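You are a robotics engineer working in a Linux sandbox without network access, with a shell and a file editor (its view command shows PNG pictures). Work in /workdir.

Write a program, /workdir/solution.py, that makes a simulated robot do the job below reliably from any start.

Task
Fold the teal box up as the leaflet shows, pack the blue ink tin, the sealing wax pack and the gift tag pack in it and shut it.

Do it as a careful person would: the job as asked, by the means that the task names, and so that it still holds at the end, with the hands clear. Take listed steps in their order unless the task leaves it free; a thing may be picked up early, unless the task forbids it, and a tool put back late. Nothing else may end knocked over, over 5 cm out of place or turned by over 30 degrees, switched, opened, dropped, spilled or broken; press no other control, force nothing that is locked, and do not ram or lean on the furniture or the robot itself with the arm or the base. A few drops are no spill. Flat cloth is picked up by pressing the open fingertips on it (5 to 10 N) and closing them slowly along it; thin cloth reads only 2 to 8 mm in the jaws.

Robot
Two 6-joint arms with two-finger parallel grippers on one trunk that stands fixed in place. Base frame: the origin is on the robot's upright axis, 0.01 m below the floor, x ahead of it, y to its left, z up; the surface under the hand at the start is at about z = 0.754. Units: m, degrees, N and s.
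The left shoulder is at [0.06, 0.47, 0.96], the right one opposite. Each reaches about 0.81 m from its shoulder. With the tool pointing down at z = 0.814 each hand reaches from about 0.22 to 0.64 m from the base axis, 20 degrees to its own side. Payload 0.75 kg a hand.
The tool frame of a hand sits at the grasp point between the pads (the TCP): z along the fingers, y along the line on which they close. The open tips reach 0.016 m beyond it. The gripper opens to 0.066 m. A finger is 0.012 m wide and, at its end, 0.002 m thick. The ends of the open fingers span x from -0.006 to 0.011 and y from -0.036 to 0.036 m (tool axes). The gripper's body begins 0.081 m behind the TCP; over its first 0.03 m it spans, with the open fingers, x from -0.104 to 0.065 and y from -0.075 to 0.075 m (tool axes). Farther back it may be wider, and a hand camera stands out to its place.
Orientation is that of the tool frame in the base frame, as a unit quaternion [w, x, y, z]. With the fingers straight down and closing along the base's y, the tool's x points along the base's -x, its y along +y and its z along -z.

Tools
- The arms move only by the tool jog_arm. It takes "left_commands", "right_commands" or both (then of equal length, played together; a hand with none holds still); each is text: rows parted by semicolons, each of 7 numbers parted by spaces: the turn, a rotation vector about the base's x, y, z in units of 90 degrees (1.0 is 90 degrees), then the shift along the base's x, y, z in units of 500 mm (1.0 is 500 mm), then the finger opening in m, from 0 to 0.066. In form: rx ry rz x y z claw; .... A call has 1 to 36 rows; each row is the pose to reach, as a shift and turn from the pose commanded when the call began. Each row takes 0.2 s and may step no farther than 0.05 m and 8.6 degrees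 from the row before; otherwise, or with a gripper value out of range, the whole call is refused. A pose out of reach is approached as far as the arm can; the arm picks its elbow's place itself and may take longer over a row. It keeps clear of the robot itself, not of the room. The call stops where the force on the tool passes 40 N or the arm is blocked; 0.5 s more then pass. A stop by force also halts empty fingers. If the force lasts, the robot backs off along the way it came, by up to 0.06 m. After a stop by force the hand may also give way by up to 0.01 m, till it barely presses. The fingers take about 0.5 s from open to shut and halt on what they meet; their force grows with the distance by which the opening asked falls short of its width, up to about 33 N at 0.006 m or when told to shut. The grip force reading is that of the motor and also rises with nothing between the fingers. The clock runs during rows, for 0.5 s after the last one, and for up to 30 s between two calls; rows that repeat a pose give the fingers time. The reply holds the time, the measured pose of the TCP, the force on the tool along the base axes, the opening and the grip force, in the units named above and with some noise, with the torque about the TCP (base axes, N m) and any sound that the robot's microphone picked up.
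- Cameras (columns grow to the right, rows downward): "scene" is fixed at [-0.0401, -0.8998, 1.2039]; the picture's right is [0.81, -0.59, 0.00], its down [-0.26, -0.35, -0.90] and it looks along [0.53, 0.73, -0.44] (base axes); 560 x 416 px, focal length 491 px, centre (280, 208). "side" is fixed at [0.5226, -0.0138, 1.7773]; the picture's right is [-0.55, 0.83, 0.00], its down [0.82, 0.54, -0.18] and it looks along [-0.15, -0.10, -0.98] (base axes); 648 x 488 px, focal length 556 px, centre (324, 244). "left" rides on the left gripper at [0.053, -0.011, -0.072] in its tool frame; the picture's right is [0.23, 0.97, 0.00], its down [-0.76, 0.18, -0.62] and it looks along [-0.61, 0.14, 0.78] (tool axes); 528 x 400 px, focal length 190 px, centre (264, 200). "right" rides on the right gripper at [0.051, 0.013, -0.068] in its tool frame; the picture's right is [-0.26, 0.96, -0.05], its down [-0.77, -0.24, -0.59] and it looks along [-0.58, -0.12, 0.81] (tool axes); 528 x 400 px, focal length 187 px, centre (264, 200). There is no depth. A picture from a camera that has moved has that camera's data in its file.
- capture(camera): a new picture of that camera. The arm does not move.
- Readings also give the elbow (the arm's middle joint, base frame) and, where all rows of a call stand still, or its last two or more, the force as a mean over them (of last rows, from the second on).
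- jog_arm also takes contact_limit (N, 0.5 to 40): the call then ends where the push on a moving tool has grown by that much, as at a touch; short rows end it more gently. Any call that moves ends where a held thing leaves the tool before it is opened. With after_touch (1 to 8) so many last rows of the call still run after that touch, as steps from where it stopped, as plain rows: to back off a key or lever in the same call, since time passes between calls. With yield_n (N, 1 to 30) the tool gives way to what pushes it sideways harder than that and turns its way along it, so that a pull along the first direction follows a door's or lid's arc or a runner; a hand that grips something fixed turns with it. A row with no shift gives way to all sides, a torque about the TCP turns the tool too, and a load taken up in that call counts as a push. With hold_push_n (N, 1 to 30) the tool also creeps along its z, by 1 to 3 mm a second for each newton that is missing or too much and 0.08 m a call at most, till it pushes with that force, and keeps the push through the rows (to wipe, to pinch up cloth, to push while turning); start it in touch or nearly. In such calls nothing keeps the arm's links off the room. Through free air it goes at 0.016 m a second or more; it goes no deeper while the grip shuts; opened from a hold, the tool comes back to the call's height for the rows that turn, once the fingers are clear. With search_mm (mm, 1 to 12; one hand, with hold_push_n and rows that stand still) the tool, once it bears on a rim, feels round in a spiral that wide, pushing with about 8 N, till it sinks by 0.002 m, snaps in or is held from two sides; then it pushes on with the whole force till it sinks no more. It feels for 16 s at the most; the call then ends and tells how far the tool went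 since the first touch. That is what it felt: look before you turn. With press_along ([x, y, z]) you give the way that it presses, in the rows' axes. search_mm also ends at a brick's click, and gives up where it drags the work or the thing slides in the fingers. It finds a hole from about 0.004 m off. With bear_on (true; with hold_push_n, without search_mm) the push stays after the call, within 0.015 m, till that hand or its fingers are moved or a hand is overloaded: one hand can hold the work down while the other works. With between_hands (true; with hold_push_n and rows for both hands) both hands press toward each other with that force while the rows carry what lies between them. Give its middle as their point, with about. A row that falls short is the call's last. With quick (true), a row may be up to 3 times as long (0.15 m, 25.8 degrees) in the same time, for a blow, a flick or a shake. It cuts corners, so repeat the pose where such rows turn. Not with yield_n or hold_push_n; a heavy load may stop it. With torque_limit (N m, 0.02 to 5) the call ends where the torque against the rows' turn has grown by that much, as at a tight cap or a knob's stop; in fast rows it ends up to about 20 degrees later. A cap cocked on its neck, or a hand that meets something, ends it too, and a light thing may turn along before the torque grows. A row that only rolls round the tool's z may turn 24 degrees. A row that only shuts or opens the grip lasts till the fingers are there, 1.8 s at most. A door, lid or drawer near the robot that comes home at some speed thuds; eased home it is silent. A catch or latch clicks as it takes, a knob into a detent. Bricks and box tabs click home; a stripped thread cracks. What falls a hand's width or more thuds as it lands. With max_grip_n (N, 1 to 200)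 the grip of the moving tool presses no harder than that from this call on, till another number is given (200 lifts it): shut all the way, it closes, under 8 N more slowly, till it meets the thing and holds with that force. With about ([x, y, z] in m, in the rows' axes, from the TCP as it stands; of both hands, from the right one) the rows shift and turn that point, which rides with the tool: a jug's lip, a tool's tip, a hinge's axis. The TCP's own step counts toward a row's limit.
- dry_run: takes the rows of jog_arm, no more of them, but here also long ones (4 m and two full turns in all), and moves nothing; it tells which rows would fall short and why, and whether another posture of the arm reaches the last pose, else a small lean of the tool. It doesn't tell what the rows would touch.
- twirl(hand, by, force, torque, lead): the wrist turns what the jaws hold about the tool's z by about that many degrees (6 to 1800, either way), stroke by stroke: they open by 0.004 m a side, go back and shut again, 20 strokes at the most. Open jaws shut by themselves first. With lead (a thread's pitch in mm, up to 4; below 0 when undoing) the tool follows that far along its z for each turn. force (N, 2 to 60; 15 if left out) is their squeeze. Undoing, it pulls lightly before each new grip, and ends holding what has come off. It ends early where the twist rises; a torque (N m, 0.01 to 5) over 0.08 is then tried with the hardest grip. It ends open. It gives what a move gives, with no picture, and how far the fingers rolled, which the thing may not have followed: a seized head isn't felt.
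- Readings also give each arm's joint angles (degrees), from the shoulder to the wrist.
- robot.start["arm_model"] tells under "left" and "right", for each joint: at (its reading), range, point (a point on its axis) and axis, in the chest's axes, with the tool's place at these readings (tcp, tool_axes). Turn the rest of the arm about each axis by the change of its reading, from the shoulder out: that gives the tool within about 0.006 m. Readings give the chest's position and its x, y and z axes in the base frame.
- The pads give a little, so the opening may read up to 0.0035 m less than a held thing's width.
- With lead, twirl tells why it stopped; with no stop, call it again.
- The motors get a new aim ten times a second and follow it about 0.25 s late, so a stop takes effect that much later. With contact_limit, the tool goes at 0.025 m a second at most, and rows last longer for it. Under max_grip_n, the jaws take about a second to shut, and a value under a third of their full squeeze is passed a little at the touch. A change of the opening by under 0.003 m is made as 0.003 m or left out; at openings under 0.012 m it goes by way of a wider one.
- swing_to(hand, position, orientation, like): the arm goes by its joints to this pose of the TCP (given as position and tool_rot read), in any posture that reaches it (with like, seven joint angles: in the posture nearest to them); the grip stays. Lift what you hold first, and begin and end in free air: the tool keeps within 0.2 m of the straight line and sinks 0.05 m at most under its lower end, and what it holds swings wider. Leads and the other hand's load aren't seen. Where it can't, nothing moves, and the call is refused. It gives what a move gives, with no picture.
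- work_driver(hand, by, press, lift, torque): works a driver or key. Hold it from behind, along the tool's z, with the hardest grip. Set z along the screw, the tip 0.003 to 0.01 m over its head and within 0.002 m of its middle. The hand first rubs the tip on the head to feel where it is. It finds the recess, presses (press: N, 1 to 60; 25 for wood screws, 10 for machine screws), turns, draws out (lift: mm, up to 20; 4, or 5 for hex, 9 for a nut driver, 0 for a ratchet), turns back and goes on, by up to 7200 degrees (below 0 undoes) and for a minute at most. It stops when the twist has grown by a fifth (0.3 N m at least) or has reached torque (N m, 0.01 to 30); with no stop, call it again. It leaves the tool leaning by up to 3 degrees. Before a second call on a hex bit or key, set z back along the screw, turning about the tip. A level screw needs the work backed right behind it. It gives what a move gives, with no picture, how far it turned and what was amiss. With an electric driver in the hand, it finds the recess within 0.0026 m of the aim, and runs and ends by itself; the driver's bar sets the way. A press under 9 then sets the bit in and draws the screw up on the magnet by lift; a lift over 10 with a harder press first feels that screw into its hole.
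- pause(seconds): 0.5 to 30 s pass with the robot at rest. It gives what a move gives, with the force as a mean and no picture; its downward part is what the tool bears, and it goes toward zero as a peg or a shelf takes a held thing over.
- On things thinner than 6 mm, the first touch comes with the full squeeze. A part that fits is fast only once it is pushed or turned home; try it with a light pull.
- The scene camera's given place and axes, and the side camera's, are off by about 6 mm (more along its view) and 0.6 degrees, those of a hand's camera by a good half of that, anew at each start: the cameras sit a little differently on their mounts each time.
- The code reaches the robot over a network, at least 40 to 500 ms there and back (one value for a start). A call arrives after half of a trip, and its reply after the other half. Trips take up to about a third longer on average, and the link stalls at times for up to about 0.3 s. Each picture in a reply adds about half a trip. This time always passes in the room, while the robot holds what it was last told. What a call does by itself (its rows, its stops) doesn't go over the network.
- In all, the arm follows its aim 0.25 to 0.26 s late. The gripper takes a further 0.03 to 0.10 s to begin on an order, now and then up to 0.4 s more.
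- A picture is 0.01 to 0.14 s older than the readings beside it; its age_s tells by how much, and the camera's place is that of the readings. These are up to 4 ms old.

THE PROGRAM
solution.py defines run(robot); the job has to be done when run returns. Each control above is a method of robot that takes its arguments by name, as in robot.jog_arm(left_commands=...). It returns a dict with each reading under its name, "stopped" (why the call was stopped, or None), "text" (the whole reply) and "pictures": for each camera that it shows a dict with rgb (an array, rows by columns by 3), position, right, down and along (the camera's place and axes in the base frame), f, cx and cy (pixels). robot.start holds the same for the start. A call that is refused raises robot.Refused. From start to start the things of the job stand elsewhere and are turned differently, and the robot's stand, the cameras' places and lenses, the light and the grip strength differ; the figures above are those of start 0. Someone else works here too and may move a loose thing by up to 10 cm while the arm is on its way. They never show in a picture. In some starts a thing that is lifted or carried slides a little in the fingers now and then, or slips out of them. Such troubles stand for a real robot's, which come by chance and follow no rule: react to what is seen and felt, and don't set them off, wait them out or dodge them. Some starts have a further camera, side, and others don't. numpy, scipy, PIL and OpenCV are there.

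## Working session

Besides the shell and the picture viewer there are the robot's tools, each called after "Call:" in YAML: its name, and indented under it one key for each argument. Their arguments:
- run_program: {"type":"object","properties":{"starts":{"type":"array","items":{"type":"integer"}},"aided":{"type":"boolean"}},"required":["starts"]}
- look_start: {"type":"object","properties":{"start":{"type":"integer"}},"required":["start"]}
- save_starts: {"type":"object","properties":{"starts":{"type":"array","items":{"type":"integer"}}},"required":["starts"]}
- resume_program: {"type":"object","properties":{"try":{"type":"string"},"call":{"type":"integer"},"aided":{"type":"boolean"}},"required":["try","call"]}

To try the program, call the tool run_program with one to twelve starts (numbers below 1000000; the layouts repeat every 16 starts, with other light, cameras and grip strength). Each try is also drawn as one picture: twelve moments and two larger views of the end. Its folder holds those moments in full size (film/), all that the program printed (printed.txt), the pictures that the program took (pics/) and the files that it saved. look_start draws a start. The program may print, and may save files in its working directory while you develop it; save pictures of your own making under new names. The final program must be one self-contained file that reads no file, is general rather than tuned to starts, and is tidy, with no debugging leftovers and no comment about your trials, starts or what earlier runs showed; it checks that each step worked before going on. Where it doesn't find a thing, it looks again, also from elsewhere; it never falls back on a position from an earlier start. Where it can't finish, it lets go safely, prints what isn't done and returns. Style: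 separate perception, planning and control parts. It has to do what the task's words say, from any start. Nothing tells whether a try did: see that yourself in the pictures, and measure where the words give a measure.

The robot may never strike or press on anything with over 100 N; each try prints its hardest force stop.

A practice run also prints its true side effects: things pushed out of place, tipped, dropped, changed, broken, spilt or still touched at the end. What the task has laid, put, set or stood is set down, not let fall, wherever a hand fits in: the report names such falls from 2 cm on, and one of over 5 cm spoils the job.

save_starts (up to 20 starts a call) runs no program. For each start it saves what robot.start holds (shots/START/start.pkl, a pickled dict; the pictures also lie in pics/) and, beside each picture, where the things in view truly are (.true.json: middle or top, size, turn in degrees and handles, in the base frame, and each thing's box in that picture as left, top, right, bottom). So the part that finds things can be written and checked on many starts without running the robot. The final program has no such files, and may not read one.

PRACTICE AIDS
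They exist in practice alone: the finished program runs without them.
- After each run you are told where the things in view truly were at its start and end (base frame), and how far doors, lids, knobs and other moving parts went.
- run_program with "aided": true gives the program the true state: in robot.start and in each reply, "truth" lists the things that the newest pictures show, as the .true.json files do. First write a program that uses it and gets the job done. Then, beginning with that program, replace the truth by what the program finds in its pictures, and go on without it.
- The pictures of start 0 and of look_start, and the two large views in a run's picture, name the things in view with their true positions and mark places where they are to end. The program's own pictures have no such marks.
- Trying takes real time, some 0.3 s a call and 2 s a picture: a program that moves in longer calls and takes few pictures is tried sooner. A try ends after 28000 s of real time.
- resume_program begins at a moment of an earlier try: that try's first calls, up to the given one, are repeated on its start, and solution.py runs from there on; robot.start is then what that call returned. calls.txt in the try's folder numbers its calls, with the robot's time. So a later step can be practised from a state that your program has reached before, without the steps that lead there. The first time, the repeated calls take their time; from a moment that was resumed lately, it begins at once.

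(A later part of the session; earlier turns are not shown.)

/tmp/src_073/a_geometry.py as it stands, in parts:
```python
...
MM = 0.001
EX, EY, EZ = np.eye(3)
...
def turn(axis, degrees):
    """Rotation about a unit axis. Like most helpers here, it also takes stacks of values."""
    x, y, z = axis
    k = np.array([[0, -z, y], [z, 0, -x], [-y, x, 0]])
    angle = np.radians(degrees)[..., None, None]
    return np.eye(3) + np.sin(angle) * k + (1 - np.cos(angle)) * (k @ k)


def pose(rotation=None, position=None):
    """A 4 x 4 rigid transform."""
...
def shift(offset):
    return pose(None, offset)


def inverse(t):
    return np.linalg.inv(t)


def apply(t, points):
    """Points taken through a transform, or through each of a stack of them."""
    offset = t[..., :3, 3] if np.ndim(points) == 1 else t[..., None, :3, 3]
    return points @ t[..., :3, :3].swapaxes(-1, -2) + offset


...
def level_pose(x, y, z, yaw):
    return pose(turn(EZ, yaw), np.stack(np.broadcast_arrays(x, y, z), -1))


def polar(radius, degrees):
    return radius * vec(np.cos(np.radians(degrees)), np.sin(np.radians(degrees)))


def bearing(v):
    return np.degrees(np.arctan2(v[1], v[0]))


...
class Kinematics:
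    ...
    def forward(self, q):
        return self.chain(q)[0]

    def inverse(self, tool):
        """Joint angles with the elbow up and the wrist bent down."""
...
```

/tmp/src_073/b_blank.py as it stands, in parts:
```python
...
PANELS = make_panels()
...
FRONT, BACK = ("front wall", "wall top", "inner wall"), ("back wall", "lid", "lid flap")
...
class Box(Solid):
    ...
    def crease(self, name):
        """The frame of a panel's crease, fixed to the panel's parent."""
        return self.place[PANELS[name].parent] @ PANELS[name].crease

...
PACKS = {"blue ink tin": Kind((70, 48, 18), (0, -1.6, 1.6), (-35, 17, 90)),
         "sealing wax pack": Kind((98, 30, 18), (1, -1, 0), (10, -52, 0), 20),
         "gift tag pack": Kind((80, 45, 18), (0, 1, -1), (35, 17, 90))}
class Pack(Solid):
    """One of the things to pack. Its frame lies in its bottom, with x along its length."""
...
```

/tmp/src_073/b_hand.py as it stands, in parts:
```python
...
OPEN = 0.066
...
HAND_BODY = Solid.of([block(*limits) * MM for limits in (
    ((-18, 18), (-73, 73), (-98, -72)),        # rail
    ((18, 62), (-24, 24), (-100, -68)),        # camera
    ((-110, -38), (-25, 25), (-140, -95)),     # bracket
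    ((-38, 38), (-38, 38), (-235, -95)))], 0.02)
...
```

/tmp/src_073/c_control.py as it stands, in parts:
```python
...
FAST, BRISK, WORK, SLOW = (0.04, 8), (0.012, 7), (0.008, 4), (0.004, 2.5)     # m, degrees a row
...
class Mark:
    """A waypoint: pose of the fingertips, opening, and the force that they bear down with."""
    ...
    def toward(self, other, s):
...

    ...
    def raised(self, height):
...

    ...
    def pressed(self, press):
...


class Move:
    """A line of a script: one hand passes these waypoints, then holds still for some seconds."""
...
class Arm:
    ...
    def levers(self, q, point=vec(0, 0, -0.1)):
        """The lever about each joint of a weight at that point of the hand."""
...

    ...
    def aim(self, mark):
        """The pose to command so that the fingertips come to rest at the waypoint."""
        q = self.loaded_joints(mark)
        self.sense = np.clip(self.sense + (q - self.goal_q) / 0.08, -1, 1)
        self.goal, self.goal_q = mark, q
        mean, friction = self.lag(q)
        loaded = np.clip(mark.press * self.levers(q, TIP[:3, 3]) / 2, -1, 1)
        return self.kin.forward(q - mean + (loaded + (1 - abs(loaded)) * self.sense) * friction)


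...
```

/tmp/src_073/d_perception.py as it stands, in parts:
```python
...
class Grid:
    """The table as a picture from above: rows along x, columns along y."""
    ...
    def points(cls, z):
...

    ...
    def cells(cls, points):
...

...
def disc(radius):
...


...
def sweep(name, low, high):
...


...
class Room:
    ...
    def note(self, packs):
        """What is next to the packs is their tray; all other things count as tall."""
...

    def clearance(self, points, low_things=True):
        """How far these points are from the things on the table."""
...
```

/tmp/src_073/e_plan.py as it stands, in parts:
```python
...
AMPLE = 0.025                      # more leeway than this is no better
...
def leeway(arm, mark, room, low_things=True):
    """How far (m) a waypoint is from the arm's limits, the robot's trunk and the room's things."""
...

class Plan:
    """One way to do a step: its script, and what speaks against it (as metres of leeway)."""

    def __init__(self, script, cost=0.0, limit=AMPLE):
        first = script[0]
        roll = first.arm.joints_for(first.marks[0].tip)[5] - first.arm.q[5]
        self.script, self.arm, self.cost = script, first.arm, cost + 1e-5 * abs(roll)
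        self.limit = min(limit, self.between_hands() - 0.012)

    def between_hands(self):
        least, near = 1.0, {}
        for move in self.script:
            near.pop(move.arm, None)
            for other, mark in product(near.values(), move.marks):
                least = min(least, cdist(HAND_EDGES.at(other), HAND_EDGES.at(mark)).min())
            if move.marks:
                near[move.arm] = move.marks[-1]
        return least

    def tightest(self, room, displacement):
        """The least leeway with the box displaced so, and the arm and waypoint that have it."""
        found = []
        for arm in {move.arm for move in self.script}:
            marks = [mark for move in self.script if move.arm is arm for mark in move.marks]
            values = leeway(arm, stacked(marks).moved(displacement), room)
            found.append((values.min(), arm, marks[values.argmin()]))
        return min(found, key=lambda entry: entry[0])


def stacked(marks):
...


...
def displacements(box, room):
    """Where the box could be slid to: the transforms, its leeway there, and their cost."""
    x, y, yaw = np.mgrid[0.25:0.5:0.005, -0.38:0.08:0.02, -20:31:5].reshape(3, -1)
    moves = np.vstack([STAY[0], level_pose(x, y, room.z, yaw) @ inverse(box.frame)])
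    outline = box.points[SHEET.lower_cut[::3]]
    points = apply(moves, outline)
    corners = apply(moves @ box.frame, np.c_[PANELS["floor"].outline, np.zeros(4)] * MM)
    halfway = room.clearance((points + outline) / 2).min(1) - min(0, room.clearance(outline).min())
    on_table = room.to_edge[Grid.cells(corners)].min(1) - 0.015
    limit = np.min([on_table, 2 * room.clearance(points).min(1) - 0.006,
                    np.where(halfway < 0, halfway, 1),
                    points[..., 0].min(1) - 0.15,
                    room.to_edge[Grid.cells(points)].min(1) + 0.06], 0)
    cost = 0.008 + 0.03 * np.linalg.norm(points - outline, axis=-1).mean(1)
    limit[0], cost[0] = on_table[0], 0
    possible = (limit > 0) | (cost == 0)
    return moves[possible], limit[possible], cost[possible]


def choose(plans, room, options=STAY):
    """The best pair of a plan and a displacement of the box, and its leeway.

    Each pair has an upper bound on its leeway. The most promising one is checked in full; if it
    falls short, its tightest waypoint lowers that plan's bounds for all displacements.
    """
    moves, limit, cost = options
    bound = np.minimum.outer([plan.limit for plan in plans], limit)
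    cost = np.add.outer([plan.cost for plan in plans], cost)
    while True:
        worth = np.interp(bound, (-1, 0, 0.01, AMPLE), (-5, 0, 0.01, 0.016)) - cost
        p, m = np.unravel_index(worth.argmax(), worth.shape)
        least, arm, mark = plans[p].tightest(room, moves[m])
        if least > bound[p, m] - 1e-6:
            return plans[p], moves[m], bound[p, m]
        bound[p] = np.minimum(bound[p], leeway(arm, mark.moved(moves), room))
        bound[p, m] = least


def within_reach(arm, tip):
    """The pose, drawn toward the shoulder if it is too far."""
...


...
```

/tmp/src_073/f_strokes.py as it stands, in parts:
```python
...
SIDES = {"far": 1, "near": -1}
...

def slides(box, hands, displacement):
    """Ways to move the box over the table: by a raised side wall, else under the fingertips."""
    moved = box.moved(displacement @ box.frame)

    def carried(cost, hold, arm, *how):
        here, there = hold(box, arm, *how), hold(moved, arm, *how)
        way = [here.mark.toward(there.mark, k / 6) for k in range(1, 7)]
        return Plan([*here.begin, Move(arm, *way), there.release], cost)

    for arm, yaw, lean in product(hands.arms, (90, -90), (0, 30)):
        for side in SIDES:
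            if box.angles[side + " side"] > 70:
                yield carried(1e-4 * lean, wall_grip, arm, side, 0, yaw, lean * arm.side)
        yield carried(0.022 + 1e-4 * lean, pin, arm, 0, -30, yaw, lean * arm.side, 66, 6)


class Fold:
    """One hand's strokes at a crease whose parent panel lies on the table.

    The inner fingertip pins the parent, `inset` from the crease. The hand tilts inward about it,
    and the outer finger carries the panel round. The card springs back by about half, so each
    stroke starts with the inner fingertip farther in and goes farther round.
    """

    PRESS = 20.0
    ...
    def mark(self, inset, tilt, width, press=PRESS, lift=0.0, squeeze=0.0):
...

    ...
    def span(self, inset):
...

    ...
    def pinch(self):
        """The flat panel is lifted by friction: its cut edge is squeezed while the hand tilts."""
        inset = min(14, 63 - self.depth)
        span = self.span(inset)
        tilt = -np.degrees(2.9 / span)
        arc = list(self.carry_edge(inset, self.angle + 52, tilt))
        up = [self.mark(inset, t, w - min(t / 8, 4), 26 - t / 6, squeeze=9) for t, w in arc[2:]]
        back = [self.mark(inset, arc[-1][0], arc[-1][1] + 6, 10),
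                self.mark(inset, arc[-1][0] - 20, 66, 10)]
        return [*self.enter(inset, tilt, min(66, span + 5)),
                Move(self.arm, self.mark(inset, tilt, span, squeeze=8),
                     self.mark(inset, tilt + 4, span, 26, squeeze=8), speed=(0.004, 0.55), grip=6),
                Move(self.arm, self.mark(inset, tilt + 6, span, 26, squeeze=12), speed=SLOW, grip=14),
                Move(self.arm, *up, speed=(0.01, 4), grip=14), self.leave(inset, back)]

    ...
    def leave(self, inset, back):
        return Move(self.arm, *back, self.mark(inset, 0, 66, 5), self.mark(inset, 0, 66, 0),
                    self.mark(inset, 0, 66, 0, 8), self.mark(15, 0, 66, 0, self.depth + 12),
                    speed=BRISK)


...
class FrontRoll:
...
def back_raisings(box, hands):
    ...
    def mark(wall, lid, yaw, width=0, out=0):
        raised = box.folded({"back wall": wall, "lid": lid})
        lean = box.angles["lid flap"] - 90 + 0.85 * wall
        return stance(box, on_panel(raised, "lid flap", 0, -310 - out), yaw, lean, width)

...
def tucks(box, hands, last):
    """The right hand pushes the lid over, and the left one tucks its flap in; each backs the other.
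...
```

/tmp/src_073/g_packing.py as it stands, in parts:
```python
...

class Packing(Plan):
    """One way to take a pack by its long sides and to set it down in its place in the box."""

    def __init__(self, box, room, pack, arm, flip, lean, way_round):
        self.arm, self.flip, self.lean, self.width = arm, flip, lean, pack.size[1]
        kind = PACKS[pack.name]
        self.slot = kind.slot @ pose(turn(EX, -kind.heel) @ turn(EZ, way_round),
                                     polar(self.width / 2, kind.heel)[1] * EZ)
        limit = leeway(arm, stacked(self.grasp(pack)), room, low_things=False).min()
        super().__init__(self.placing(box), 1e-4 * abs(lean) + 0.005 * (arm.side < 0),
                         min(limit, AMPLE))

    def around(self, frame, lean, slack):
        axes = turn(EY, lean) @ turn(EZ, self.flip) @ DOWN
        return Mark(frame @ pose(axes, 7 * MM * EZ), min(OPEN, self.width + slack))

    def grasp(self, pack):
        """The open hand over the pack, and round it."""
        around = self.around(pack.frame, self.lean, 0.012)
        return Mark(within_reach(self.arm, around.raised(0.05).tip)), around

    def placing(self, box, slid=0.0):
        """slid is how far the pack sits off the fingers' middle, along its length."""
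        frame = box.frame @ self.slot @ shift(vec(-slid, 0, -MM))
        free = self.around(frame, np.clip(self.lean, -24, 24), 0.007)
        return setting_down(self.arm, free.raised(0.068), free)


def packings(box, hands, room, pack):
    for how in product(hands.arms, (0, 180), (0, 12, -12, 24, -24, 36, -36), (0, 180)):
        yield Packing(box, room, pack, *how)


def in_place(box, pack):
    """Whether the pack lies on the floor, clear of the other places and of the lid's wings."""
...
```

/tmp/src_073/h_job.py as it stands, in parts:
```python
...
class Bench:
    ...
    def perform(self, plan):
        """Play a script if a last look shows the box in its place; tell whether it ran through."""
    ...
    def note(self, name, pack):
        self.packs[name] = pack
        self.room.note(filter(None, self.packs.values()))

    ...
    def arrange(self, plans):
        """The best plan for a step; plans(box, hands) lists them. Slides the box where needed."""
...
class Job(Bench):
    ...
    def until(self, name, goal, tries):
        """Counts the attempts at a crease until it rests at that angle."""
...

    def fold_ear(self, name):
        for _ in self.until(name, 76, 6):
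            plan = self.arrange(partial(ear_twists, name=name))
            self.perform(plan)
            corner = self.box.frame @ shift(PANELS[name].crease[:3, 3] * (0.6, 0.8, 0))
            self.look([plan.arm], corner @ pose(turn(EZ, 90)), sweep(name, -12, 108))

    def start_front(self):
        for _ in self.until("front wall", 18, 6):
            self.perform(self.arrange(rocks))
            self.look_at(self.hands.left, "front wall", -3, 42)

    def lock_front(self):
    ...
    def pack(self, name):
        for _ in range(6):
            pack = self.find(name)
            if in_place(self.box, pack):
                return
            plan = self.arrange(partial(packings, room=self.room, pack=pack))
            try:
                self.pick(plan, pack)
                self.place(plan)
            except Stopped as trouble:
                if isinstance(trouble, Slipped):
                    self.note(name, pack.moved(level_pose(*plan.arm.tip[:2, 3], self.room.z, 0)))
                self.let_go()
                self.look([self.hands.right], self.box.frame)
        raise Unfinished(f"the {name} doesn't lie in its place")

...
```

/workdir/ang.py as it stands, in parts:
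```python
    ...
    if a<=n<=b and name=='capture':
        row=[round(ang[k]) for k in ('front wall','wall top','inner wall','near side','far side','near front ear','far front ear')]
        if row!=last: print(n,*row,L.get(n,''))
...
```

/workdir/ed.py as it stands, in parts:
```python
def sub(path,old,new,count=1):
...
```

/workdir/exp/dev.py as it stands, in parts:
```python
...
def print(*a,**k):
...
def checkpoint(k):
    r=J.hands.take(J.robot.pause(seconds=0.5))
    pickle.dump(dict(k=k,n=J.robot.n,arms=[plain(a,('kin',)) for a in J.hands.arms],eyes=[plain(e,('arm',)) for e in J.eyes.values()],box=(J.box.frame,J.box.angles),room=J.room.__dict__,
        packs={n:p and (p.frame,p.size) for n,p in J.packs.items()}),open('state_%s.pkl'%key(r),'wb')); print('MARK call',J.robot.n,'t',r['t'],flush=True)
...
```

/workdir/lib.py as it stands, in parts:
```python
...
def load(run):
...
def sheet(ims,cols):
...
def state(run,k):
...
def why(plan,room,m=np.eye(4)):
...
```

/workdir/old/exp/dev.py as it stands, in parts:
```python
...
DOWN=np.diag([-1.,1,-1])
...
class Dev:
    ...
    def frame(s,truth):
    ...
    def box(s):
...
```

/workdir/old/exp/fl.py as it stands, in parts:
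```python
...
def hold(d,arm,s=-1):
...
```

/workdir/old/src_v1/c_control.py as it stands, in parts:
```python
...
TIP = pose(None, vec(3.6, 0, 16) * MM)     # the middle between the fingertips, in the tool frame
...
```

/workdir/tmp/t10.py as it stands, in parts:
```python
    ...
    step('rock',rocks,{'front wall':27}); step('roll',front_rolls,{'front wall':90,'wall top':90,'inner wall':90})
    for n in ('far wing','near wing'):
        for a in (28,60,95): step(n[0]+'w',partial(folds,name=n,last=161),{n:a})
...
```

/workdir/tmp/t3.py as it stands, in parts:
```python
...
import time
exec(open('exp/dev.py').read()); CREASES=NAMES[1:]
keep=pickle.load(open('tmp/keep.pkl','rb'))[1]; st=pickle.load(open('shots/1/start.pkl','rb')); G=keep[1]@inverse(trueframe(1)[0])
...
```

```bash
cd /workdir && ./py - <<'E'
from ed import *
sub('src/c_control.py','''        loaded = np.clip(mark.press * self.levers(q, TIP[:3, 3]) / 2, -1, 1)
        return self.kin.forward(q - mean + (loaded + (1 - abs(loaded)) * self.sense) * friction)
''','''        sense = self.sense.copy()
        sense[1] = np.interp(mark.press, (0, 5), (sense[1], 1))     # the shoulder keeps pressing
        return self.kin.forward(q - mean + sense * friction)
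''')
f='src/f_strokes.py'
sub(f,'26 - t / 6, squeeze=9','25 - t / 5, squeeze=9')
sub(f,'''        back = [self.mark(inset, arc[-1][0], arc[-1][1] + 6, 10),
                self.mark(inset, arc[-1][0] - 20, 66, 10)]
''','''        back = [up[-1], self.mark(inset, arc[-1][0], arc[-1][1] + 6),
                self.mark(inset, arc[-1][0] - 20, 66)]
''')
sub(f,'''        return Move(self.arm, *back, self.mark(inset, 0, 66, 5), self.mark(inset, 0, 66, 0),
                    self.mark(inset, 0, 66, 0, 8), self.mark(15, 0, 66, 0, self.depth + 12),
                    speed=BRISK)
''','''        """The hand eases off before it opens, or the inner finger would dig into the crease."""
        upright = self.mark(inset, 0, 66, 5)
        return Move(self.arm, *[mark.pressed(8) for mark in back], upright, upright.raised(0),
                    upright.raised(0.008), self.mark(15, 0, 66, 0, self.depth + 12), speed=BRISK)
''')
E
sed -n 70,120p lib.py
```

```text
    for s,c in zip(solids,((255,0,0),(255,255,0),(255,0,255))):
        for p in v.outline(s)[1]: cv2.circle(im,tuple(np.int32((p+.5)*k*8-4)),8,c,-1,shift=3)
    return im
def sheet(ims,cols):
    ims=list(ims)
    while len(ims)%cols: ims.append(ims[0]*0)
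    Image.fromarray(np.vstack([np.hstack(ims[i:i+cols]) for i in range(0,len(ims),cols)])).save('/workdir/tmp/m.png')
def state(run,k):
    import types
    run=run if '_' in str(run) else lastrun(run)
    sts=[pickle.load(open(f,'rb')) for f in sorted(glob.glob(f'/workdir/runs/*_{run.split("_")[1]}/state_*_*.pkl')) if f.split('/')[-2]<=run]
    st=[s for s in sts if s['k']==k][-1]; z=pickle.load(open('/workdir/shots/0/start.pkl','rb'))
    J=Job(types.SimpleNamespace(start=z))
    for a,d,e in zip(J.hands.arms,st['arms'],st['eyes']): a.__dict__.update(d); a.goal=Mark(*a.goal); J.eyes[a].__dict__.update(e)
    J.box=Box(*st['box']); J.room=Room.__new__(Room); J.room.__dict__.update(st['room']); J.packs={n:p and Pack(n,*p) for n,p in st['packs'].items()}
    return J
def why(plan,room,m=np.eye(4)):
    l,arm,mk=plan.tightest(room,m); i=[k for k,mv in enumerate(plan.script) if mk in mv.marks][0]; mk=mk.moved(m); q=arm.loaded_joints(mk); pts=HAND_CORNERS.at(mk)
    c=dict(trunk=(HAND_CORNERS.at(Mark(arm.kin.forward(q)@TIP,mk.width))[...,::2]-TRUNK).max(-1).min(),sh=np.linalg.norm((pts-arm.kin.shoulder)[:,:2],axis=1).min()-.12,room=room.clearance(pts).min(),reach=REACH-np.linalg.norm(wrist_offset(arm,mk.tip)),joint=.004*(np.minimum(q-arm.kin.low,arm.kin.high-q).min()-2),wrist=.002*(q[4]-STRAIGHT_WRIST))
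    return '%.0f %s move %d %s (hands %.0f)'%(l*1000,arm.name[0],i,min(c,key=c.get),plan.limit*1000)
```

```bash
cd /workdir && cat > tmp/tk.py <<'E'
from lib import *
for run in ['073_start%d'%s for s in (15,2,4,6,9,13)]+['068_start%d'%s for s in (0,1,5)]:
    J=state(run,14); plans=list(tucks(J.box,J.hands,104)); D=displacements(J.box,J.room); p,m,l=choose(plans,J.room,D); F=m@J.box.frame; C=D[0]@J.box.frame
    print(run,[round(J.box.angles[n]) for n in BACK],'plan',plans.index(p),'->',(F[:2,3]*1000).round(),round(bearing(F[:2,0])),'L%.0f'%(l*1000),why(p,J.room,m),'| n',len(C),'y %.2f..%.2f x %.2f..%.2f'%(C[:,1,3].min(),C[:,1,3].max(),C[:,0,3].min(),C[:,0,3].max()))
    if run.endswith('15'):
        for y in (0.04,-0.02,-0.08,-.14,-.2,-.26):
            print(y,[why(p,J.room,level_pose(.34,y,J.room.z,yaw)@inverse(J.box.frame)).split(' (')[0] for yaw in (-10,0,10,20,30)])
E
./py tmp/tk.py
```

```text
073_start15 [40, 3, 46] plan 0 -> [350. -60.] 20 L-0 -0 l move 10 wrist (hands 10) | n 91 y -0.38..-0.06 x 0.30..0.39
0.04 ['-16 l move 2 room', '5 l move 2 room', '15 l move 2 room', '13 l move 9 wrist', '-8 l move 9 wrist']
-0.02 ['-4 l move 2 room', '13 l move 2 room', '20 l move 2 room', '3 l move 10 wrist', '-36 l move 6 joint']
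-0.08 ['14 l move 1 room', '24 l move 2 room', '17 l move 11 wrist', '-4 l move 11 wrist', '-357 l move 6 joint']
-0.14 ['26 r move 3 sh', '34 l move 2 wrist', '12 l move 2 wrist', '-9 l move 2 wrist', '-301 l move 5 joint']
-0.2 ['32 l move 10 reach', '34 l move 2 wrist', '11 l move 2 wrist', '-11 l move 6 wrist', '-218 l move 5 joint']
-0.26 ['-32 l move 11 joint', '3 l move 10 reach', '11 l move 6 wrist', '-15 l move 6 wrist', '-82 l move 5 joint']
073_start2 [42, 2, 25] plan 0 -> [400. -20.] 25 L1 4 r move 3 room (hands 9) | n 392 y -0.38..0.02 x 0.26..0.47
073_start4 [43, 1, 25] plan 0 -> [445. -40.] 20 L9 14 l move 2 room (hands 9) | n 390 y -0.38..0.00 x 0.34..0.49
073_start6 [42, -1, 44] plan 0 -> [360. -40.] 15 L6 11 l move 11 wrist (hands 10) | n 942 y -0.38..-0.04 x 0.28..0.50
073_start9 [39, 2, 45] plan 0 -> [415. -20.] 25 L8 8 l move 10 wrist (hands 10) | n 573 y -0.38..-0.02 x 0.27..0.46
073_start13 [41, 2, 25] plan 0 -> [331. -79.] 15 L8 8 l move 11 wrist (hands 9) | n 413 y -0.38..-0.06 x 0.25..0.46
068_start0 [39, 2, 25] plan 0 -> [384. -38.] 20 L9 9 l move 11 wrist (hands 9) | n 386 y -0.38..-0.02 x 0.29..0.45
068_start1 [40, 3, 43] plan 0 -> [300.  20.] 15 L6 7 l move 2 trunk (hands 10) | n 1029 y -0.32..0.04 x 0.29..0.50
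068_start5 [38, 3, 25] plan 0 -> [385. -40.] 20 L1 9 l move 10 wrist (hands 9) | n 656 y -0.38..-0.04 x 0.29..0.50
```

```bash
cd /workdir && sed -n '/^class Grid/,$p' src/d_perception.py; cat > tmp/rm.py <<'E'
from lib import *
ims=[]
for run in sys.argv[2:]:
    J=state(run,int(sys.argv[1])); R=J.room; P=Grid.points(R.z); c=R.clearance(P); im=np.zeros(c.shape+(3,),'u1'); im[c>0]=(90,160,90); im[c>0.015]=(140,220,140); im[R.clearance(P+.05*EZ)<0]=(200,60,60); im[R.to_edge<0]//=2
    im[Grid.cells(J.box.points)]=(0,0,255); im[Grid.cells(state(run,1).box.points)]=(255,255,255); ims.append(cv2.resize(im[::-1,::-1],None,fx=1.5,fy=1.5,interpolation=0))
sheet(ims,min(2,len(ims)))
E
./py tmp/rm.py 14 073_start15 073_start2
```

```text
class Grid:
    """The table as a picture from above: rows along x, columns along y."""

    STEP, CORNER, SHAPE = 0.004, vec(0.05, -0.8), (200, 375)

    @classmethod
    def points(cls, z):
        xy = np.indices(cls.SHAPE).transpose(1, 2, 0) * cls.STEP + cls.CORNER
        return np.dstack([xy, np.full(cls.SHAPE, z)])

    @classmethod
    def of(cls, view, image, z):
        points = cls.points(z)
        image = np.where(view.hidden, np.nan, image).astype(np.float32)
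        return sample(image, np.where(view.ahead(points)[..., None], view.project(points), -9))

    @classmethod
    def cells(cls, points):
        cell = np.round((points[..., :2] - cls.CORNER) / cls.STEP).astype(int)
        return tuple(np.moveaxis(np.clip(cell, 0, np.subtract(cls.SHAPE, 1)), -1, 0))

    @classmethod
    def tops(cls, solid):
        """The z of the highest part of the solid over each cell; 0 beside it."""
        tops = np.zeros(cls.SHAPE, np.float32)
        cells, z = np.int32(cls.cells(solid.points)).T[:, ::-1], solid.points[:, 2]
        terraces = [(top, part[z[part] > top - 0.03]) for part in solid.parts
                    for top in np.arange(z[part].max(), z[part].min() - MM, -0.03)]
        for top, part in sorted(terraces, key=lambda terrace: terrace[0]):
            cv2.fillConvexPoly(tops, cv2.convexHull(cells[part]), top)
        return tops

    @classmethod
    def distances(cls, mask):
        """How far each cell is from the marked ones; negative among them."""
        outside, inside = (cv2.distanceTransform(np.uint8(m), cv2.DIST_L2, 5).clip(0.5, 999)
                           for m in (~mask, mask))
        return (outside - inside) * cls.STEP


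def disc(radius):
    return cv2.getStructuringElement(cv2.MORPH_ELLIPSE, (2 * radius + 1,) * 2)


def quantile(maps, share):
    """For each cell, over those maps that show it."""
    ordered = np.sort(maps, 0)
    rank = np.ceil((np.isfinite(ordered).sum(0) - 1).clip(0) * share - 0.49).astype(int)
    return np.take_along_axis(ordered, rank[None], 0)[0]


def spot(evidence, thing, yaws, band):
    """The thing, moved to where the evidence best fills a band (cells) inside its outline."""
    points, best, found = Grid.points(thing.frame[2, 3]), 0.55, None
    evidence = np.clip(np.nan_to_num(evidence), -1, 1).astype(np.float32)
    size = int(np.linalg.norm(thing.points - thing.frame[:3, 3], axis=1).max() / Grid.STEP) + 5
    for yaw in yaws:
        inside = np.float32(Grid.tops(thing.moved(level_pose(*points[size, size], yaw))) > 0)
        inside = inside[:2 * size + 1, :2 * size + 1]
        on = inside - cv2.erode(inside, np.ones((3, 3)), iterations=band)
        off = cv2.dilate(inside, disc(4)) - on
        fit = cv2.filter2D(evidence, -1, on / on.sum() - off / off.sum(),
                           borderType=cv2.BORDER_REPLICATE)
        if fit.max() > best:
            best = fit.max()
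            found = thing.moved(level_pose(*points.reshape(-1, 3)[fit.argmax()], yaw))
    return found


def spot_box(views, box):
    maps = [np.clip((Grid.of(view, view.teal, box.frame[2, 3]) - 0.15) / 0.08, -1, 1)
            for view in views]
    return spot(np.nansum(maps, 0), box, range(-75, 76, 3), 99)


class Eye:
    """The camera on one hand."""

    SPREAD = np.r_[[2] * 6, [0.005] * 3, [0.006] * 2, [0.006] * 3]

    def __init__(self, arm, picture):
        self.arm = arm
        self.given = inverse(arm.tool) @ camera_pose(picture)
        self.offset, self.twist = np.zeros(3), np.zeros(3)     # by which the given mount is off
        self.table, self.card = 0.0, 0.3                      # their tealness in this camera

    def mount(self):
        return TIP @ pose(rot(self.twist)) @ shift(self.offset - TIP[:3, 3]) @ self.given

    def view(self, picture):
        view = View(picture)
        view.eye, view.opening = self, self.arm.opening
        view.q = self.arm.kin.inverse(view.pose @ inverse(self.given))
        return self.prepare(view)

    def prepare(self, view):
        view.pose, view.hidden = self.mount(), np.zeros_like(view.hidden)
        view.hide(FINGERS.at(view.opening))
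        self.locate(view)
        view.hide(SHELF)
        view.seek(view.teal, self.table, self.card)
        return view

    def locate(self, view):
        view.pose = self.arm.true_tool(view.q) @ self.mount()

    def find_fingers(self, views):
        """Correct the mount by where the open fingers stand in the pictures."""
        view, fingers = views[0], FINGER_ENDS.at(views[0].opening)
        light = np.percentile([v.rgb.mean(2) for v in views], 70, axis=0)
        view.pose = self.given
        on = view.paint(fingers) > 0
        ends = fingers.points[fingers.points[:, 2] > -0.008]
        near = view.paint(Solid(ends, None, [np.arange(len(ends))]))
        view.hidden = cv2.dilate(near, np.ones((31, 31), np.uint8)) == 0
        view.seek(light, np.percentile(light[~on & ~view.hidden], 40), np.median(light[on]))

        def model(x):
            return fingers.placed(shift(-x))
        self.offset = fit_edges([view], model, vec(5, 5, 5) * MM, (10, 6, 4, 2, 2))[0]

    def learn_colours(self, views, box):
        kernel, card, table = np.ones((9, 9), np.uint8), [], []
        for view in views:
            mask = view.paint(box)
            rim = cv2.dilate(mask, kernel, iterations=2) > cv2.dilate(mask, kernel)
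            card += [view.teal[(cv2.erode(mask, kernel) > 0) & ~view.hidden]]
            table += [view.teal[rim & ~view.hidden]]
        self.card, self.table = np.median(np.concatenate(card)), np.median(np.concatenate(table))


def calibrate(eyes, views, rough):
    """Fit both arms' errors and the flat blank's place to pictures of it from many postures."""
    def model(x):
        for eye, errors in zip(eyes, x[4:].reshape(len(eyes), -1)):
            eye.arm.calibration, eye.twist = errors[:11], errors[11:]
        for view in views:
            view.eye.locate(view)
        return rough.moved(rough.frame @ level_pose(*x[:4]))

    for eye in eyes:
        eye.find_fingers([view for view in views if view.eye is eye])
    for view in views:
        view.eye.prepare(view)
    rough = slide_to_fit(views[::3], rough)
    for eye in eyes:
        eye.learn_colours([view for view in views if view.eye is eye], rough)
    for view in views:
        view.eye.prepare(view)
    spread = np.r_[0.03, 0.03, 0.01, 5, np.tile(Eye.SPREAD, len(eyes))]
    x, met = fit_edges(views, model, spread, (30, 22, 15, 10, 6, 3, 2, 2))
    box = model(x)
    for eye in eyes:
        eye.learn_colours([view for view in views if view.eye is eye], box)
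    return box, met


def slide_to_fit(views, box):
    def moved(x):
        return box.moved(box.frame @ level_pose(x[0], x[1], 0, x[2]))
    return moved(climb(lambda x: overlap(views, moved(x)), (0.016, 0.016, 6), 3))


def overlap(views, solid):
    return sum(view.overlap(solid) for view in views)


def sweep(name, low, high):
    return [{name: angle} for angle in np.arange(low, high + 1, 3)]


def track(views, box, guesses, anywhere=False):
    """The box as these pictures show it, and the share of its edges that were met.

    Each guess gives angles for the creases that may have changed much.
    """
    def refold(box):
        return max(map(box.folded, guesses), key=partial(overlap, views))

    def refine(box):
        def model(x):
            angles = {name: box.angles[name] + change for name, change in zip(names, x[3:])}
            return Box(box.frame @ level_pose(x[0], x[1], 0, x[2]), {**box.angles, **angles})
        x, met = fit_edges(views, model, np.r_[0.01, 0.01, 3, [3] * len(names)], (8, 5, 3, 2))
        return model(x), met.mean()

    parents = {PANELS[name].parent for name in guesses[0]}
    names = [name for name in box.angles
             if name in guesses[0] or name in parents or PANELS[name].parent in guesses[0]]
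    firsts = [box, slide_to_fit(views, box), anywhere and spot_box(views, box)]
    return max((refine(refold(slide_to_fit(views, refold(first)))) for first in firsts if first),
               key=lambda fit: fit[1])


def seek_pack(view, name):
    """A pack is known by its coloured edges."""
    tint = np.where(view.hidden, 1, view.hue @ PACKS[name].tint)
    view.seek(cv2.morphologyEx(tint, cv2.MORPH_TOPHAT, disc(10)), 0.02, 0.12)


def spot_pack(views, name, room):
    """A pack's rough place on the table, or None."""
    points, maps = Grid.points(room.z + 0.019), []
    for view in views:
        seek_pack(view, name)
        ray = view.pose[:3, 3] - points
        steep = np.hypot(ray[..., 0], ray[..., 1]) < 0.9 * ray[..., 2]
        maps.append(np.where(steep, Grid.of(view, view.field, room.z + 0.019), np.nan))
    evidence = np.where(room.to_edge > -0.03, np.nan_to_num(quantile(maps, 0.7), nan=-1), -1)
    return spot(evidence, Pack(name, shift((room.z + 0.003) * EZ), PACKS[name].size),
                range(0, 180, 5), 2)


def measure_pack(views, rough, size_known=False):
    """A spotted pack's exact place and size, and the share of its edges that were met."""
    def model(x):
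        return Pack(rough.name, rough.frame @ level_pose(*x[:4]), rough.size + x[4:])
    for view in views:
        seek_pack(view, rough.name)
    unsure = 0.01 * MM if size_known else MM
    spread = np.r_[0.01, 0.01, 2 * unsure, 8, vec(5, 4, 1) * unsure]
    x, met = fit_edges(views, model, spread, (12, 8, 5, 3, 2))
    return model(x), met.max()


class Room:
    """Maps of the table: where it ends, and what stands on it."""

    SLOPE = polar(1, 35)      # the one tall thing near the work is the leaflet, which leans back
    TRAY, PACK = 0.014, 0.023

    def __init__(self, views, box):
        self.z = box.frame[2, 3]
        self.free = self.bare_table(views, box)
        hull = cv2.convexHull(cv2.findNonZero(np.uint8(self.free)))
        self.to_edge = -Grid.distances(cv2.fillConvexPoly(np.uint8(self.free), hull, 1) > 0)
        self.note([])

    def bare_table(self, views, box):
        """The cells round the blank that have the table's colour in most views."""
        to_blank = Grid.distances(Grid.tops(box) > 0)
        rim, maps = (to_blank > 0.008) & (to_blank < 0.025), []
        for eye in {view.eye for view in views}:
            seen = np.array([[Grid.of(view, image, self.z)
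                              for image in (view.hue @ vec(-1, 1, 0), np.log(view.rgb[..., 1]))]
                             for view in views if view.eye is eye])
            maps += list(seen - np.nanmedian(seen[..., rim], (0, 2))[:, None, None])
        green, light = quantile(maps, 0.7)
        free = (green > -0.02) & (green < 0.04) & (light > -0.6) | (to_blank < 0.008)
        free = cv2.morphologyEx(cv2.medianBlur(np.uint8(free), 5), cv2.MORPH_OPEN, disc(3))
        patches = cv2.connectedComponents(free)[1]
        return patches == patches[Grid.cells(box.frame[:3, 3])]

    def note(self, packs):
        """What is next to the packs is their tray; all other things count as tall."""
        self.to_packs = Grid.distances(sum(map(Grid.tops, packs), np.zeros(Grid.SHAPE)) > 0)
        taken, by_packs = ~self.free & (self.to_edge > 0), self.to_packs < 0.09
        self.to_tray = Grid.distances(taken & by_packs)
        self.to_tall = Grid.distances(~self.free & ~by_packs & (np.cumsum(self.free, 0) > 15))

    def clearance(self, points, low_things=True):
        """How far these points are from the things on the table."""
        cells, height = Grid.cells(points), points[..., 2] - self.z
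        clear = self.SLOPE[0] * self.to_tall[cells] + self.SLOPE[1] * height
        if low_things:
            for beside, top in ((self.to_tray, self.TRAY), (self.to_packs, self.PACK)):
                clear = np.minimum(clear, np.maximum(beside[cells], 2 * (height - top)))
        return clear

    def tops(self):
        tall = -self.to_tall * self.SLOPE[0] / self.SLOPE[1]
        low = self.PACK * (np.minimum(self.to_tray, self.to_packs) < 0)
        return self.z + np.maximum(tall.clip(0, 0.3), low)
```

View /workdir/tmp/m.png

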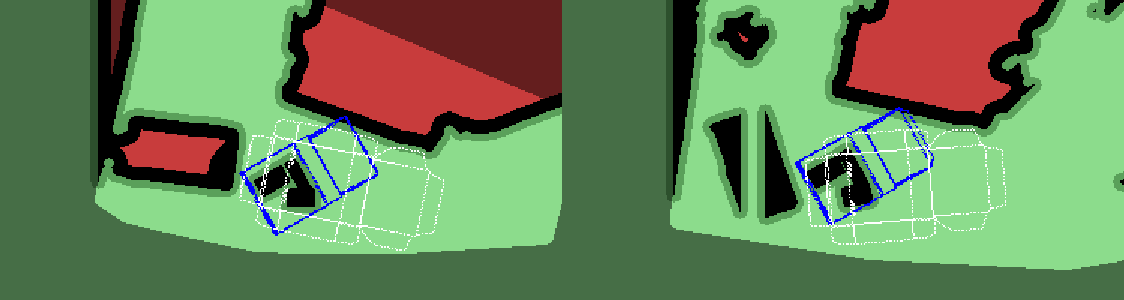

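```bash
cd /workdir && ./py - <<'E'
from ed import *
d='src/d_perception.py'
sub(d,'''        self.note([])
''','''        self.first_seen = {}
        self.note([])
''')
sub(d,'''        """What is next to the packs is their tray; all other things count as tall."""
        self.to_packs = Grid.distances(sum(map(Grid.tops, packs), np.zeros(Grid.SHAPE)) > 0)
        taken, by_packs = ~self.free & (self.to_edge > 0), self.to_packs < 0.09
''','''        """What the packs first lie on is their tray; all other things count as tall."""
        def distances(group):
            return Grid.distances(sum(map(Grid.tops, group), np.zeros(Grid.SHAPE)) > 0)
        self.first_seen = {**{pack.name: pack for pack in packs}, **self.first_seen}
        self.to_packs = distances(packs)
        taken, by_packs = ~self.free & (self.to_edge > 0), distances(self.first_seen.values()) < 0.09
''')
h='src/h_job.py'
sub(h,'self.room.note(filter(None, self.packs.values()))','self.room.note([each for each in self.packs.values() if each])')
sub(h,'''            if in_place(self.box, pack):
                return
''','''            if in_place(self.box, pack):
                self.note(name, None)
                return
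''')
span(h,'    def fold_ear(self, name):','    def start_front','''    def fold_ear(self, name):
        def look(arms):
            corner = self.box.frame @ shift(PANELS[name].crease[:3, 3] * (0.6, 0.8, 0))
            self.look(arms, corner @ pose(turn(EZ, 90)), sweep(name, -30, 108))

        look(self.hands.arms)
        for _ in self.until(name, 76, 6):
            plan = self.arrange(partial(ear_twists, name=name))
            self.perform(plan)
            look([plan.arm])

''')
f='src/f_strokes.py'
span(f,'def slides(','class Fold:','''def slides(box, hands, displacement):
    """Ways to move the box over the table: by a raised side wall, else under the fingertips."""
    moved, tops = box.moved(displacement @ box.frame), cv2.dilate(Grid.tops(box), disc(2))

    def carried(cost, hold, arm, *how):
        here, there = hold(box, arm, *how), hold(moved, arm, *how)
        way = [here.mark.toward(there.mark, k / 6) for k in range(1, 7)]
        body = apply(here.mark.tip @ inverse(TIP), HAND_BODY.points)
        over_box = (body[:, 2] - tops[Grid.cells(body)]).min()
        return Plan([*here.begin, Move(arm, *way), there.release], cost, min(over_box, AMPLE))

    for arm, yaw, lean in product(hands.arms, (90, -90), (0, 30)):
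        for side in SIDES:
            if box.angles[side + " side"] > 70:
                yield carried(1e-4 * lean, wall_grip, arm, side, 0, yaw, lean * arm.side)
        if box.angles["front wall"] < 45:
            for x in (0, 35):
                yield carried(0.022 + 1e-4 * (lean + x), pin, arm, x, -30, yaw, lean * arm.side, 66, 8)


''')
g='src/g_packing.py'
span(g,'class Packing(Plan):','    def placing','''class Packing(Plan):
    """One way to take a pack by its long sides and to set it down in its place in the box.

    The hand leans along the pack. For a far one it also leans across: one fingertip is `rise` higher.
    """

    def __init__(self, box, room, pack, arm, flip, lean, rise, way_round):
        self.arm, self.flip, self.lean, self.width = arm, flip, lean, pack.size[1]
        self.across = np.degrees(np.arcsin(rise / self.width))
        self.across *= -np.sign(apply(inverse(pack.frame), arm.kin.shoulder)[1])
        kind = PACKS[pack.name]
        self.slot = kind.slot @ pose(turn(EX, -kind.heel) @ turn(EZ, way_round),
                                     (polar(self.width, kind.heel)[1] + rise) / 2 * EZ)
        limit = leeway(arm, stacked(self.grasp(pack)), room, low_things=False).min()
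        super().__init__(self.placing(box), 1e-4 * abs(lean) + rise + 0.005 * (arm.side < 0),
                         min(limit, AMPLE))

    def around(self, frame, lean, slack, across=0.0):
        axes = turn(EX, across) @ turn(EY, lean) @ turn(EZ, self.flip) @ DOWN
        return Mark(frame @ pose(axes, 7 * MM * EZ), min(OPEN, self.width + slack))

    def grasp(self, pack):
        """The open hand over the pack, and round it."""
        around = self.around(pack.frame, self.lean, 0.012, self.across)
        return Mark(within_reach(self.arm, around.raised(0.05).tip)), around

''')
sub(g,'''    for how in product(hands.arms, (0, 180), (0, 12, -12, 24, -24, 36, -36), (0, 180)):
''','''    leans, rises = (0, 12, -12, 24, -24, 36, -36), (0, 0.006, 0.011)
    for how in product(hands.arms, (0, 180), leans, rises, (0, 180)):
''')
# harness: packs in the room's dict are pickled by class -> store plainly
sub('exp/dev.py','room=J.room.__dict__,',"room={**J.room.__dict__,'first_seen':{n:(p.frame,p.size) for n,p in J.room.first_seen.items()}},")
sub('exp/dev.py',"for n,p in st['packs'].items()}\n    else","for n,p in st['packs'].items()}\n        J.room.first_seen={n:Pack(n,*p) for n,p in st['room']['first_seen'].items()}; J.room.note([p for p in J.packs.values() if p])\n    else")
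sub('lib.py',"for n,p in st['packs'].items()}\n    return J","for n,p in st['packs'].items()}\n    J.room.first_seen={n:Pack(n,*p) for n,p in st['room']['first_seen'].items()}; J.room.note([p for p in J.packs.values() if p])\n    return J")
import pickle,glob
for d in glob.glob('runs/073_*')+glob.glob('runs/068_*'):
    S={f:pickle.load(open(f,'rb')) for f in glob.glob(d+'/state_*_*.pkl')}
    first=[s for s in S.values() if s['k']==1][0]['packs']
    for f,s in S.items():
        s['room']['first_seen']={n:p for n,p in first.items() if p}
        s['packs']={n:(None if s['k']>11+i else p) for i,(n,p) in enumerate(s['packs'].items())}
        pickle.dump(s,open(f,'wb'))
E
./py tmp/tk.py | grep start; cat > tmp/pk.py <<'E'
from lib import *
import time
J=state('073_start14',13); p=J.packs['gift tag pack']; print(p.frame[:3,3])
for dx in (0,.02,.04):
  for yaw in (0,30,60,90,120,150):
    q=p.moved(shift(dx*EX)@p.frame@pose(turn(EZ,yaw))); t=time.time(); P=list(packings(J.box,J.hands,J.room,q)); b,m,l=choose(P,J.room,displacements(J.box,J.room)); print(dx,yaw,b.arm.name,b.lean,round(b.across),'L%.0f'%(l*1000),'%.1fs'%(time.time()-t),end=' | ')
  print()
E
./py tmp/pk.py
```

```text
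073_start15 [40, 3, 46] plan 0 -> [355. -60.] 15 L10 11 l move 11 wrist (hands 10) | n 4011 y -0.38..0.00 x 0.28..0.47
073_start2 [42, 2, 25] plan 0 -> [380. -40.] 20 L9 10 l move 10 wrist (hands 9) | n 6291 y -0.38..0.04 x 0.26..0.49
073_start4 [43, 1, 25] plan 0 -> [476. -23.] 15 L2 2 r move 3 reach (hands 9) | n 6038 y -0.38..0.02 x 0.33..0.49
073_start6 [42, -1, 44] plan 0 -> [380. -40.] 15 L10 14 l move 11 wrist (hands 10) | n 5532 y -0.38..0.06 x 0.28..0.50
073_start9 [39, 2, 45] plan 0 -> [380. -40.] 20 L10 10 l move 10 wrist (hands 10) | n 7254 y -0.38..0.06 x 0.27..0.48
073_start13 [41, 2, 25] plan 0 -> [331. -79.] 15 L8 8 l move 11 wrist (hands 9) | n 6045 y -0.38..0.06 x 0.25..0.46
068_start0 [39, 2, 25] plan 0 -> [384. -38.] 20 L9 9 l move 11 wrist (hands 9) | n 4479 y -0.38..0.04 x 0.29..0.49
068_start1 [40, 3, 43] plan 0 -> [326.  39.] 1 L10 45 l move 11 wrist (hands 10) | n 7718 y -0.38..0.06 x 0.28..0.50
068_start5 [38, 3, 25] plan 0 -> [385. -40.] 20 L9 9 l move 10 wrist (hands 9) | n 7446 y -0.38..0.06 x 0.27..0.50
[0.6  0.16 0.75]
0 0 left 12 -14 L25 1.0s | 0 30 left 24 0 L25 0.6s | 0 60 left 24 0 L25 0.6s | 0 90 left 24 0 L25 0.5s | 0 120 left 24 0 L25 0.5s | 0 150 left 24 8 L17 0.8s | 
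0.02 0 left 24 -14 L19 0.5s | 0.02 30 left 36 0 L25 0.5s | 0.02 60 left 24 0 L25 0.5s | 0.02 90 left 24 0 L25 0.6s | 0.02 120 left 36 0 L25 0.5s | 0.02 150 left 24 14 L23 0.5s | 
0.04 0 left 12 -14 L-2 0.5s | 0.04 30 left 36 0 L15 0.6s | 0.04 60 left 36 0 L25 0.7s | 0.04 90 left 24 0 L25 0.7s | 0.04 120 left 36 0 L25 0.5s | 0.04 150 left 24 14 L7 0.6s | 
```

```bash
cd /workdir && ./py - <<'E'
from ed import *
e='src/e_plan.py'
sub(e,'''class Plan:
    """One way to do a step: its script, and what speaks against it (as metres of leeway)."""
''','''def worth(leeway):
    return np.interp(leeway, (-1, 0, 0.01, AMPLE), (-5, 0, 0.01, 0.016))


class Plan:
    """One way to do a step: its script, and what speaks against it (as metres of leeway).

    The limit is that part of its leeway that doesn't depend on where the box lies.
    """
''')
sub(e,'''    bound = np.minimum.outer([plan.limit for plan in plans], limit)
    cost = np.add.outer([plan.cost for plan in plans], cost)
    while True:
        worth = np.interp(bound, (-1, 0, 0.01, AMPLE), (-5, 0, 0.01, 0.016)) - cost
        p, m = np.unravel_index(worth.argmax(), worth.shape)
''','''    bound = np.tile(np.minimum(limit, AMPLE), (len(plans), 1))
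    cost = np.add.outer([plan.cost - worth(plan.limit) for plan in plans], cost)
    while True:
        p, m = np.unravel_index((worth(bound) - cost).argmax(), bound.shape)
''')
sub(e,'return plans[p], moves[m], bound[p, m]','return plans[p], moves[m], min(bound[p, m], plans[p].limit)')
sub('src/f_strokes.py','cost, min(over_box, AMPLE))','cost, over_box)')
sub('src/g_packing.py','''0.005 * (arm.side < 0),
                         min(limit, AMPLE))''','''0.005 * (arm.side < 0), limit)''')
E
./py tmp/tk.py | grep start; cat > tmp/all.py <<'E'
from lib import *
import time
S={5:partial(ear_twists,name='near front ear'),6:rocks,7:front_rolls,8:partial(folds,name='far wing',last=161),9:partial(folds,name='lid flap',last=98),10:back_raisings}
for s in (15,2,4,6,9,13,14):
    o=''
    for k,f in S.items():
        J=state('073_start%d'%s,k); t=time.time(); P=list(f(J.box,J.hands)); p,m,l=choose(P,J.room,displacements(J.box,J.room)); o+=' | %d: %d L%.0f'%(k,P.index(p),l*1000)
        if not np.allclose(m,np.eye(4)): Q=list(slides(J.box,J.hands,m)); q,_,l=choose(Q,J.room); o+=' s%d:%.0f'%(Q.index(q),l*1000)
        o+=' %.0fs'%(time.time()-t)
    print(s,o)
E
./py tmp/all.py
```

```text
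073_start15 [40, 3, 46] plan 0 -> [380. -60.] 10 L10 25 l move 11 wrist (hands 10) | n 4011 y -0.38..0.00 x 0.28..0.47
073_start2 [42, 2, 25] plan 0 -> [395. -20.] 15 L9 25 l move 11 wrist (hands 9) | n 6291 y -0.38..0.04 x 0.26..0.49
073_start4 [43, 1, 25] plan 0 -> [460. -40.] 15 L9 26 r move 3 reach (hands 9) | n 6038 y -0.38..0.02 x 0.33..0.49
073_start6 [42, -1, 44] plan 0 -> [380. -20.] 10 L10 26 l move 11 wrist (hands 10) | n 5532 y -0.38..0.06 x 0.28..0.50
073_start9 [39, 2, 45] plan 0 -> [400. -20.] 15 L10 25 l move 11 wrist (hands 10) | n 7254 y -0.38..0.06 x 0.27..0.48
073_start13 [41, 2, 25] plan 0 -> [331. -79.] 15 L8 8 l move 11 wrist (hands 9) | n 6045 y -0.38..0.06 x 0.25..0.46
068_start0 [39, 2, 25] plan 0 -> [384. -38.] 20 L9 9 l move 11 wrist (hands 9) | n 4479 y -0.38..0.04 x 0.29..0.49
068_start1 [40, 3, 43] plan 0 -> [326.  39.] 1 L10 45 l move 11 wrist (hands 10) | n 7718 y -0.38..0.06 x 0.28..0.50
068_start5 [38, 3, 25] plan 0 -> [410. -20.] 15 L9 25 l move 11 wrist (hands 9) | n 7446 y -0.38..0.06 x 0.27..0.50
15  | 5: 8 L13 s16:25 1s | 6: 24 L10 1s | 7: 8 L15 s16:25 1s | 8: 8 L11 0s | 9: 6 L25 0s | 10: 0 L25 s13:23 1s
2  | 5: 8 L14 s16:25 2s | 6: 24 L24 s16:25 1s | 7: 7 L10 1s | 8: 6 L25 s12:25 1s | 9: 6 L25 0s | 10: 0 L25 s9:25 1s
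4  | 5: 0 L22 s17:25 3s | 6: 24 L25 1s | 7: 7 L9 s17:25 3s | 8: 6 L25 s13:25 1s | 9: 6 L25 0s | 10: 0 L25 s9:25 1s
6  | 5: 21 L15 2s | 6: 24 L20 1s | 7: 8 L19 s17:25 2s | 8: 8 L9 1s | 9: 6 L25 0s | 10: 0 L12 1s
9  | 5: 8 L25 s16:25 2s | 6: 24 L25 1s | 7: 8 L18 s17:25 2s | 8: 8 L8 1s | 9: 6 L23 1s | 10: 0 L25 s9:25 1s
13  | 5: 21 L13 2s | 6: 24 L25 s17:25 1s | 7: 8 L20 s17:25 2s | 8: 6 L25 s12:25 1s | 9: 10 L25 1s | 10: 0 L25 s14:25 1s
14  | 5: 8 L25 s16:25 2s | 6: 24 L22 1s | 7: 8 L20 s16:25 2s | 8: 8 L10 1s | 9: 6 L25 0s | 10: 0 L25 s9:25 1s
```

```bash
cd /workdir && ./py - <<'E'
from ed import *
e='src/e_plan.py'
sub(e,'''    halfway = room.clearance((points + outline) / 2).min(1) - min(0, room.clearance(outline).min())
''','''    clear = room.clearance(points).min(1)
    halfway = room.clearance((points + outline) / 2).min(1) - min(0, clear[0])
''')
sub(e,'''    limit = np.min([on_table, 2 * room.clearance(points).min(1) - 0.006,
                    np.where(halfway < 0, halfway, 1),
''','''    limit = np.min([on_table, 2 * clear - 0.006, np.where(halfway < 0, halfway, 1),
''')
sub(e,'limit[0], cost[0] = on_table[0], 0','limit[0], cost[0] = min(on_table[0], max(2 * clear[0] + 0.02, -0.005)), 0')
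E
./mk a
```

```text
(no output)
```

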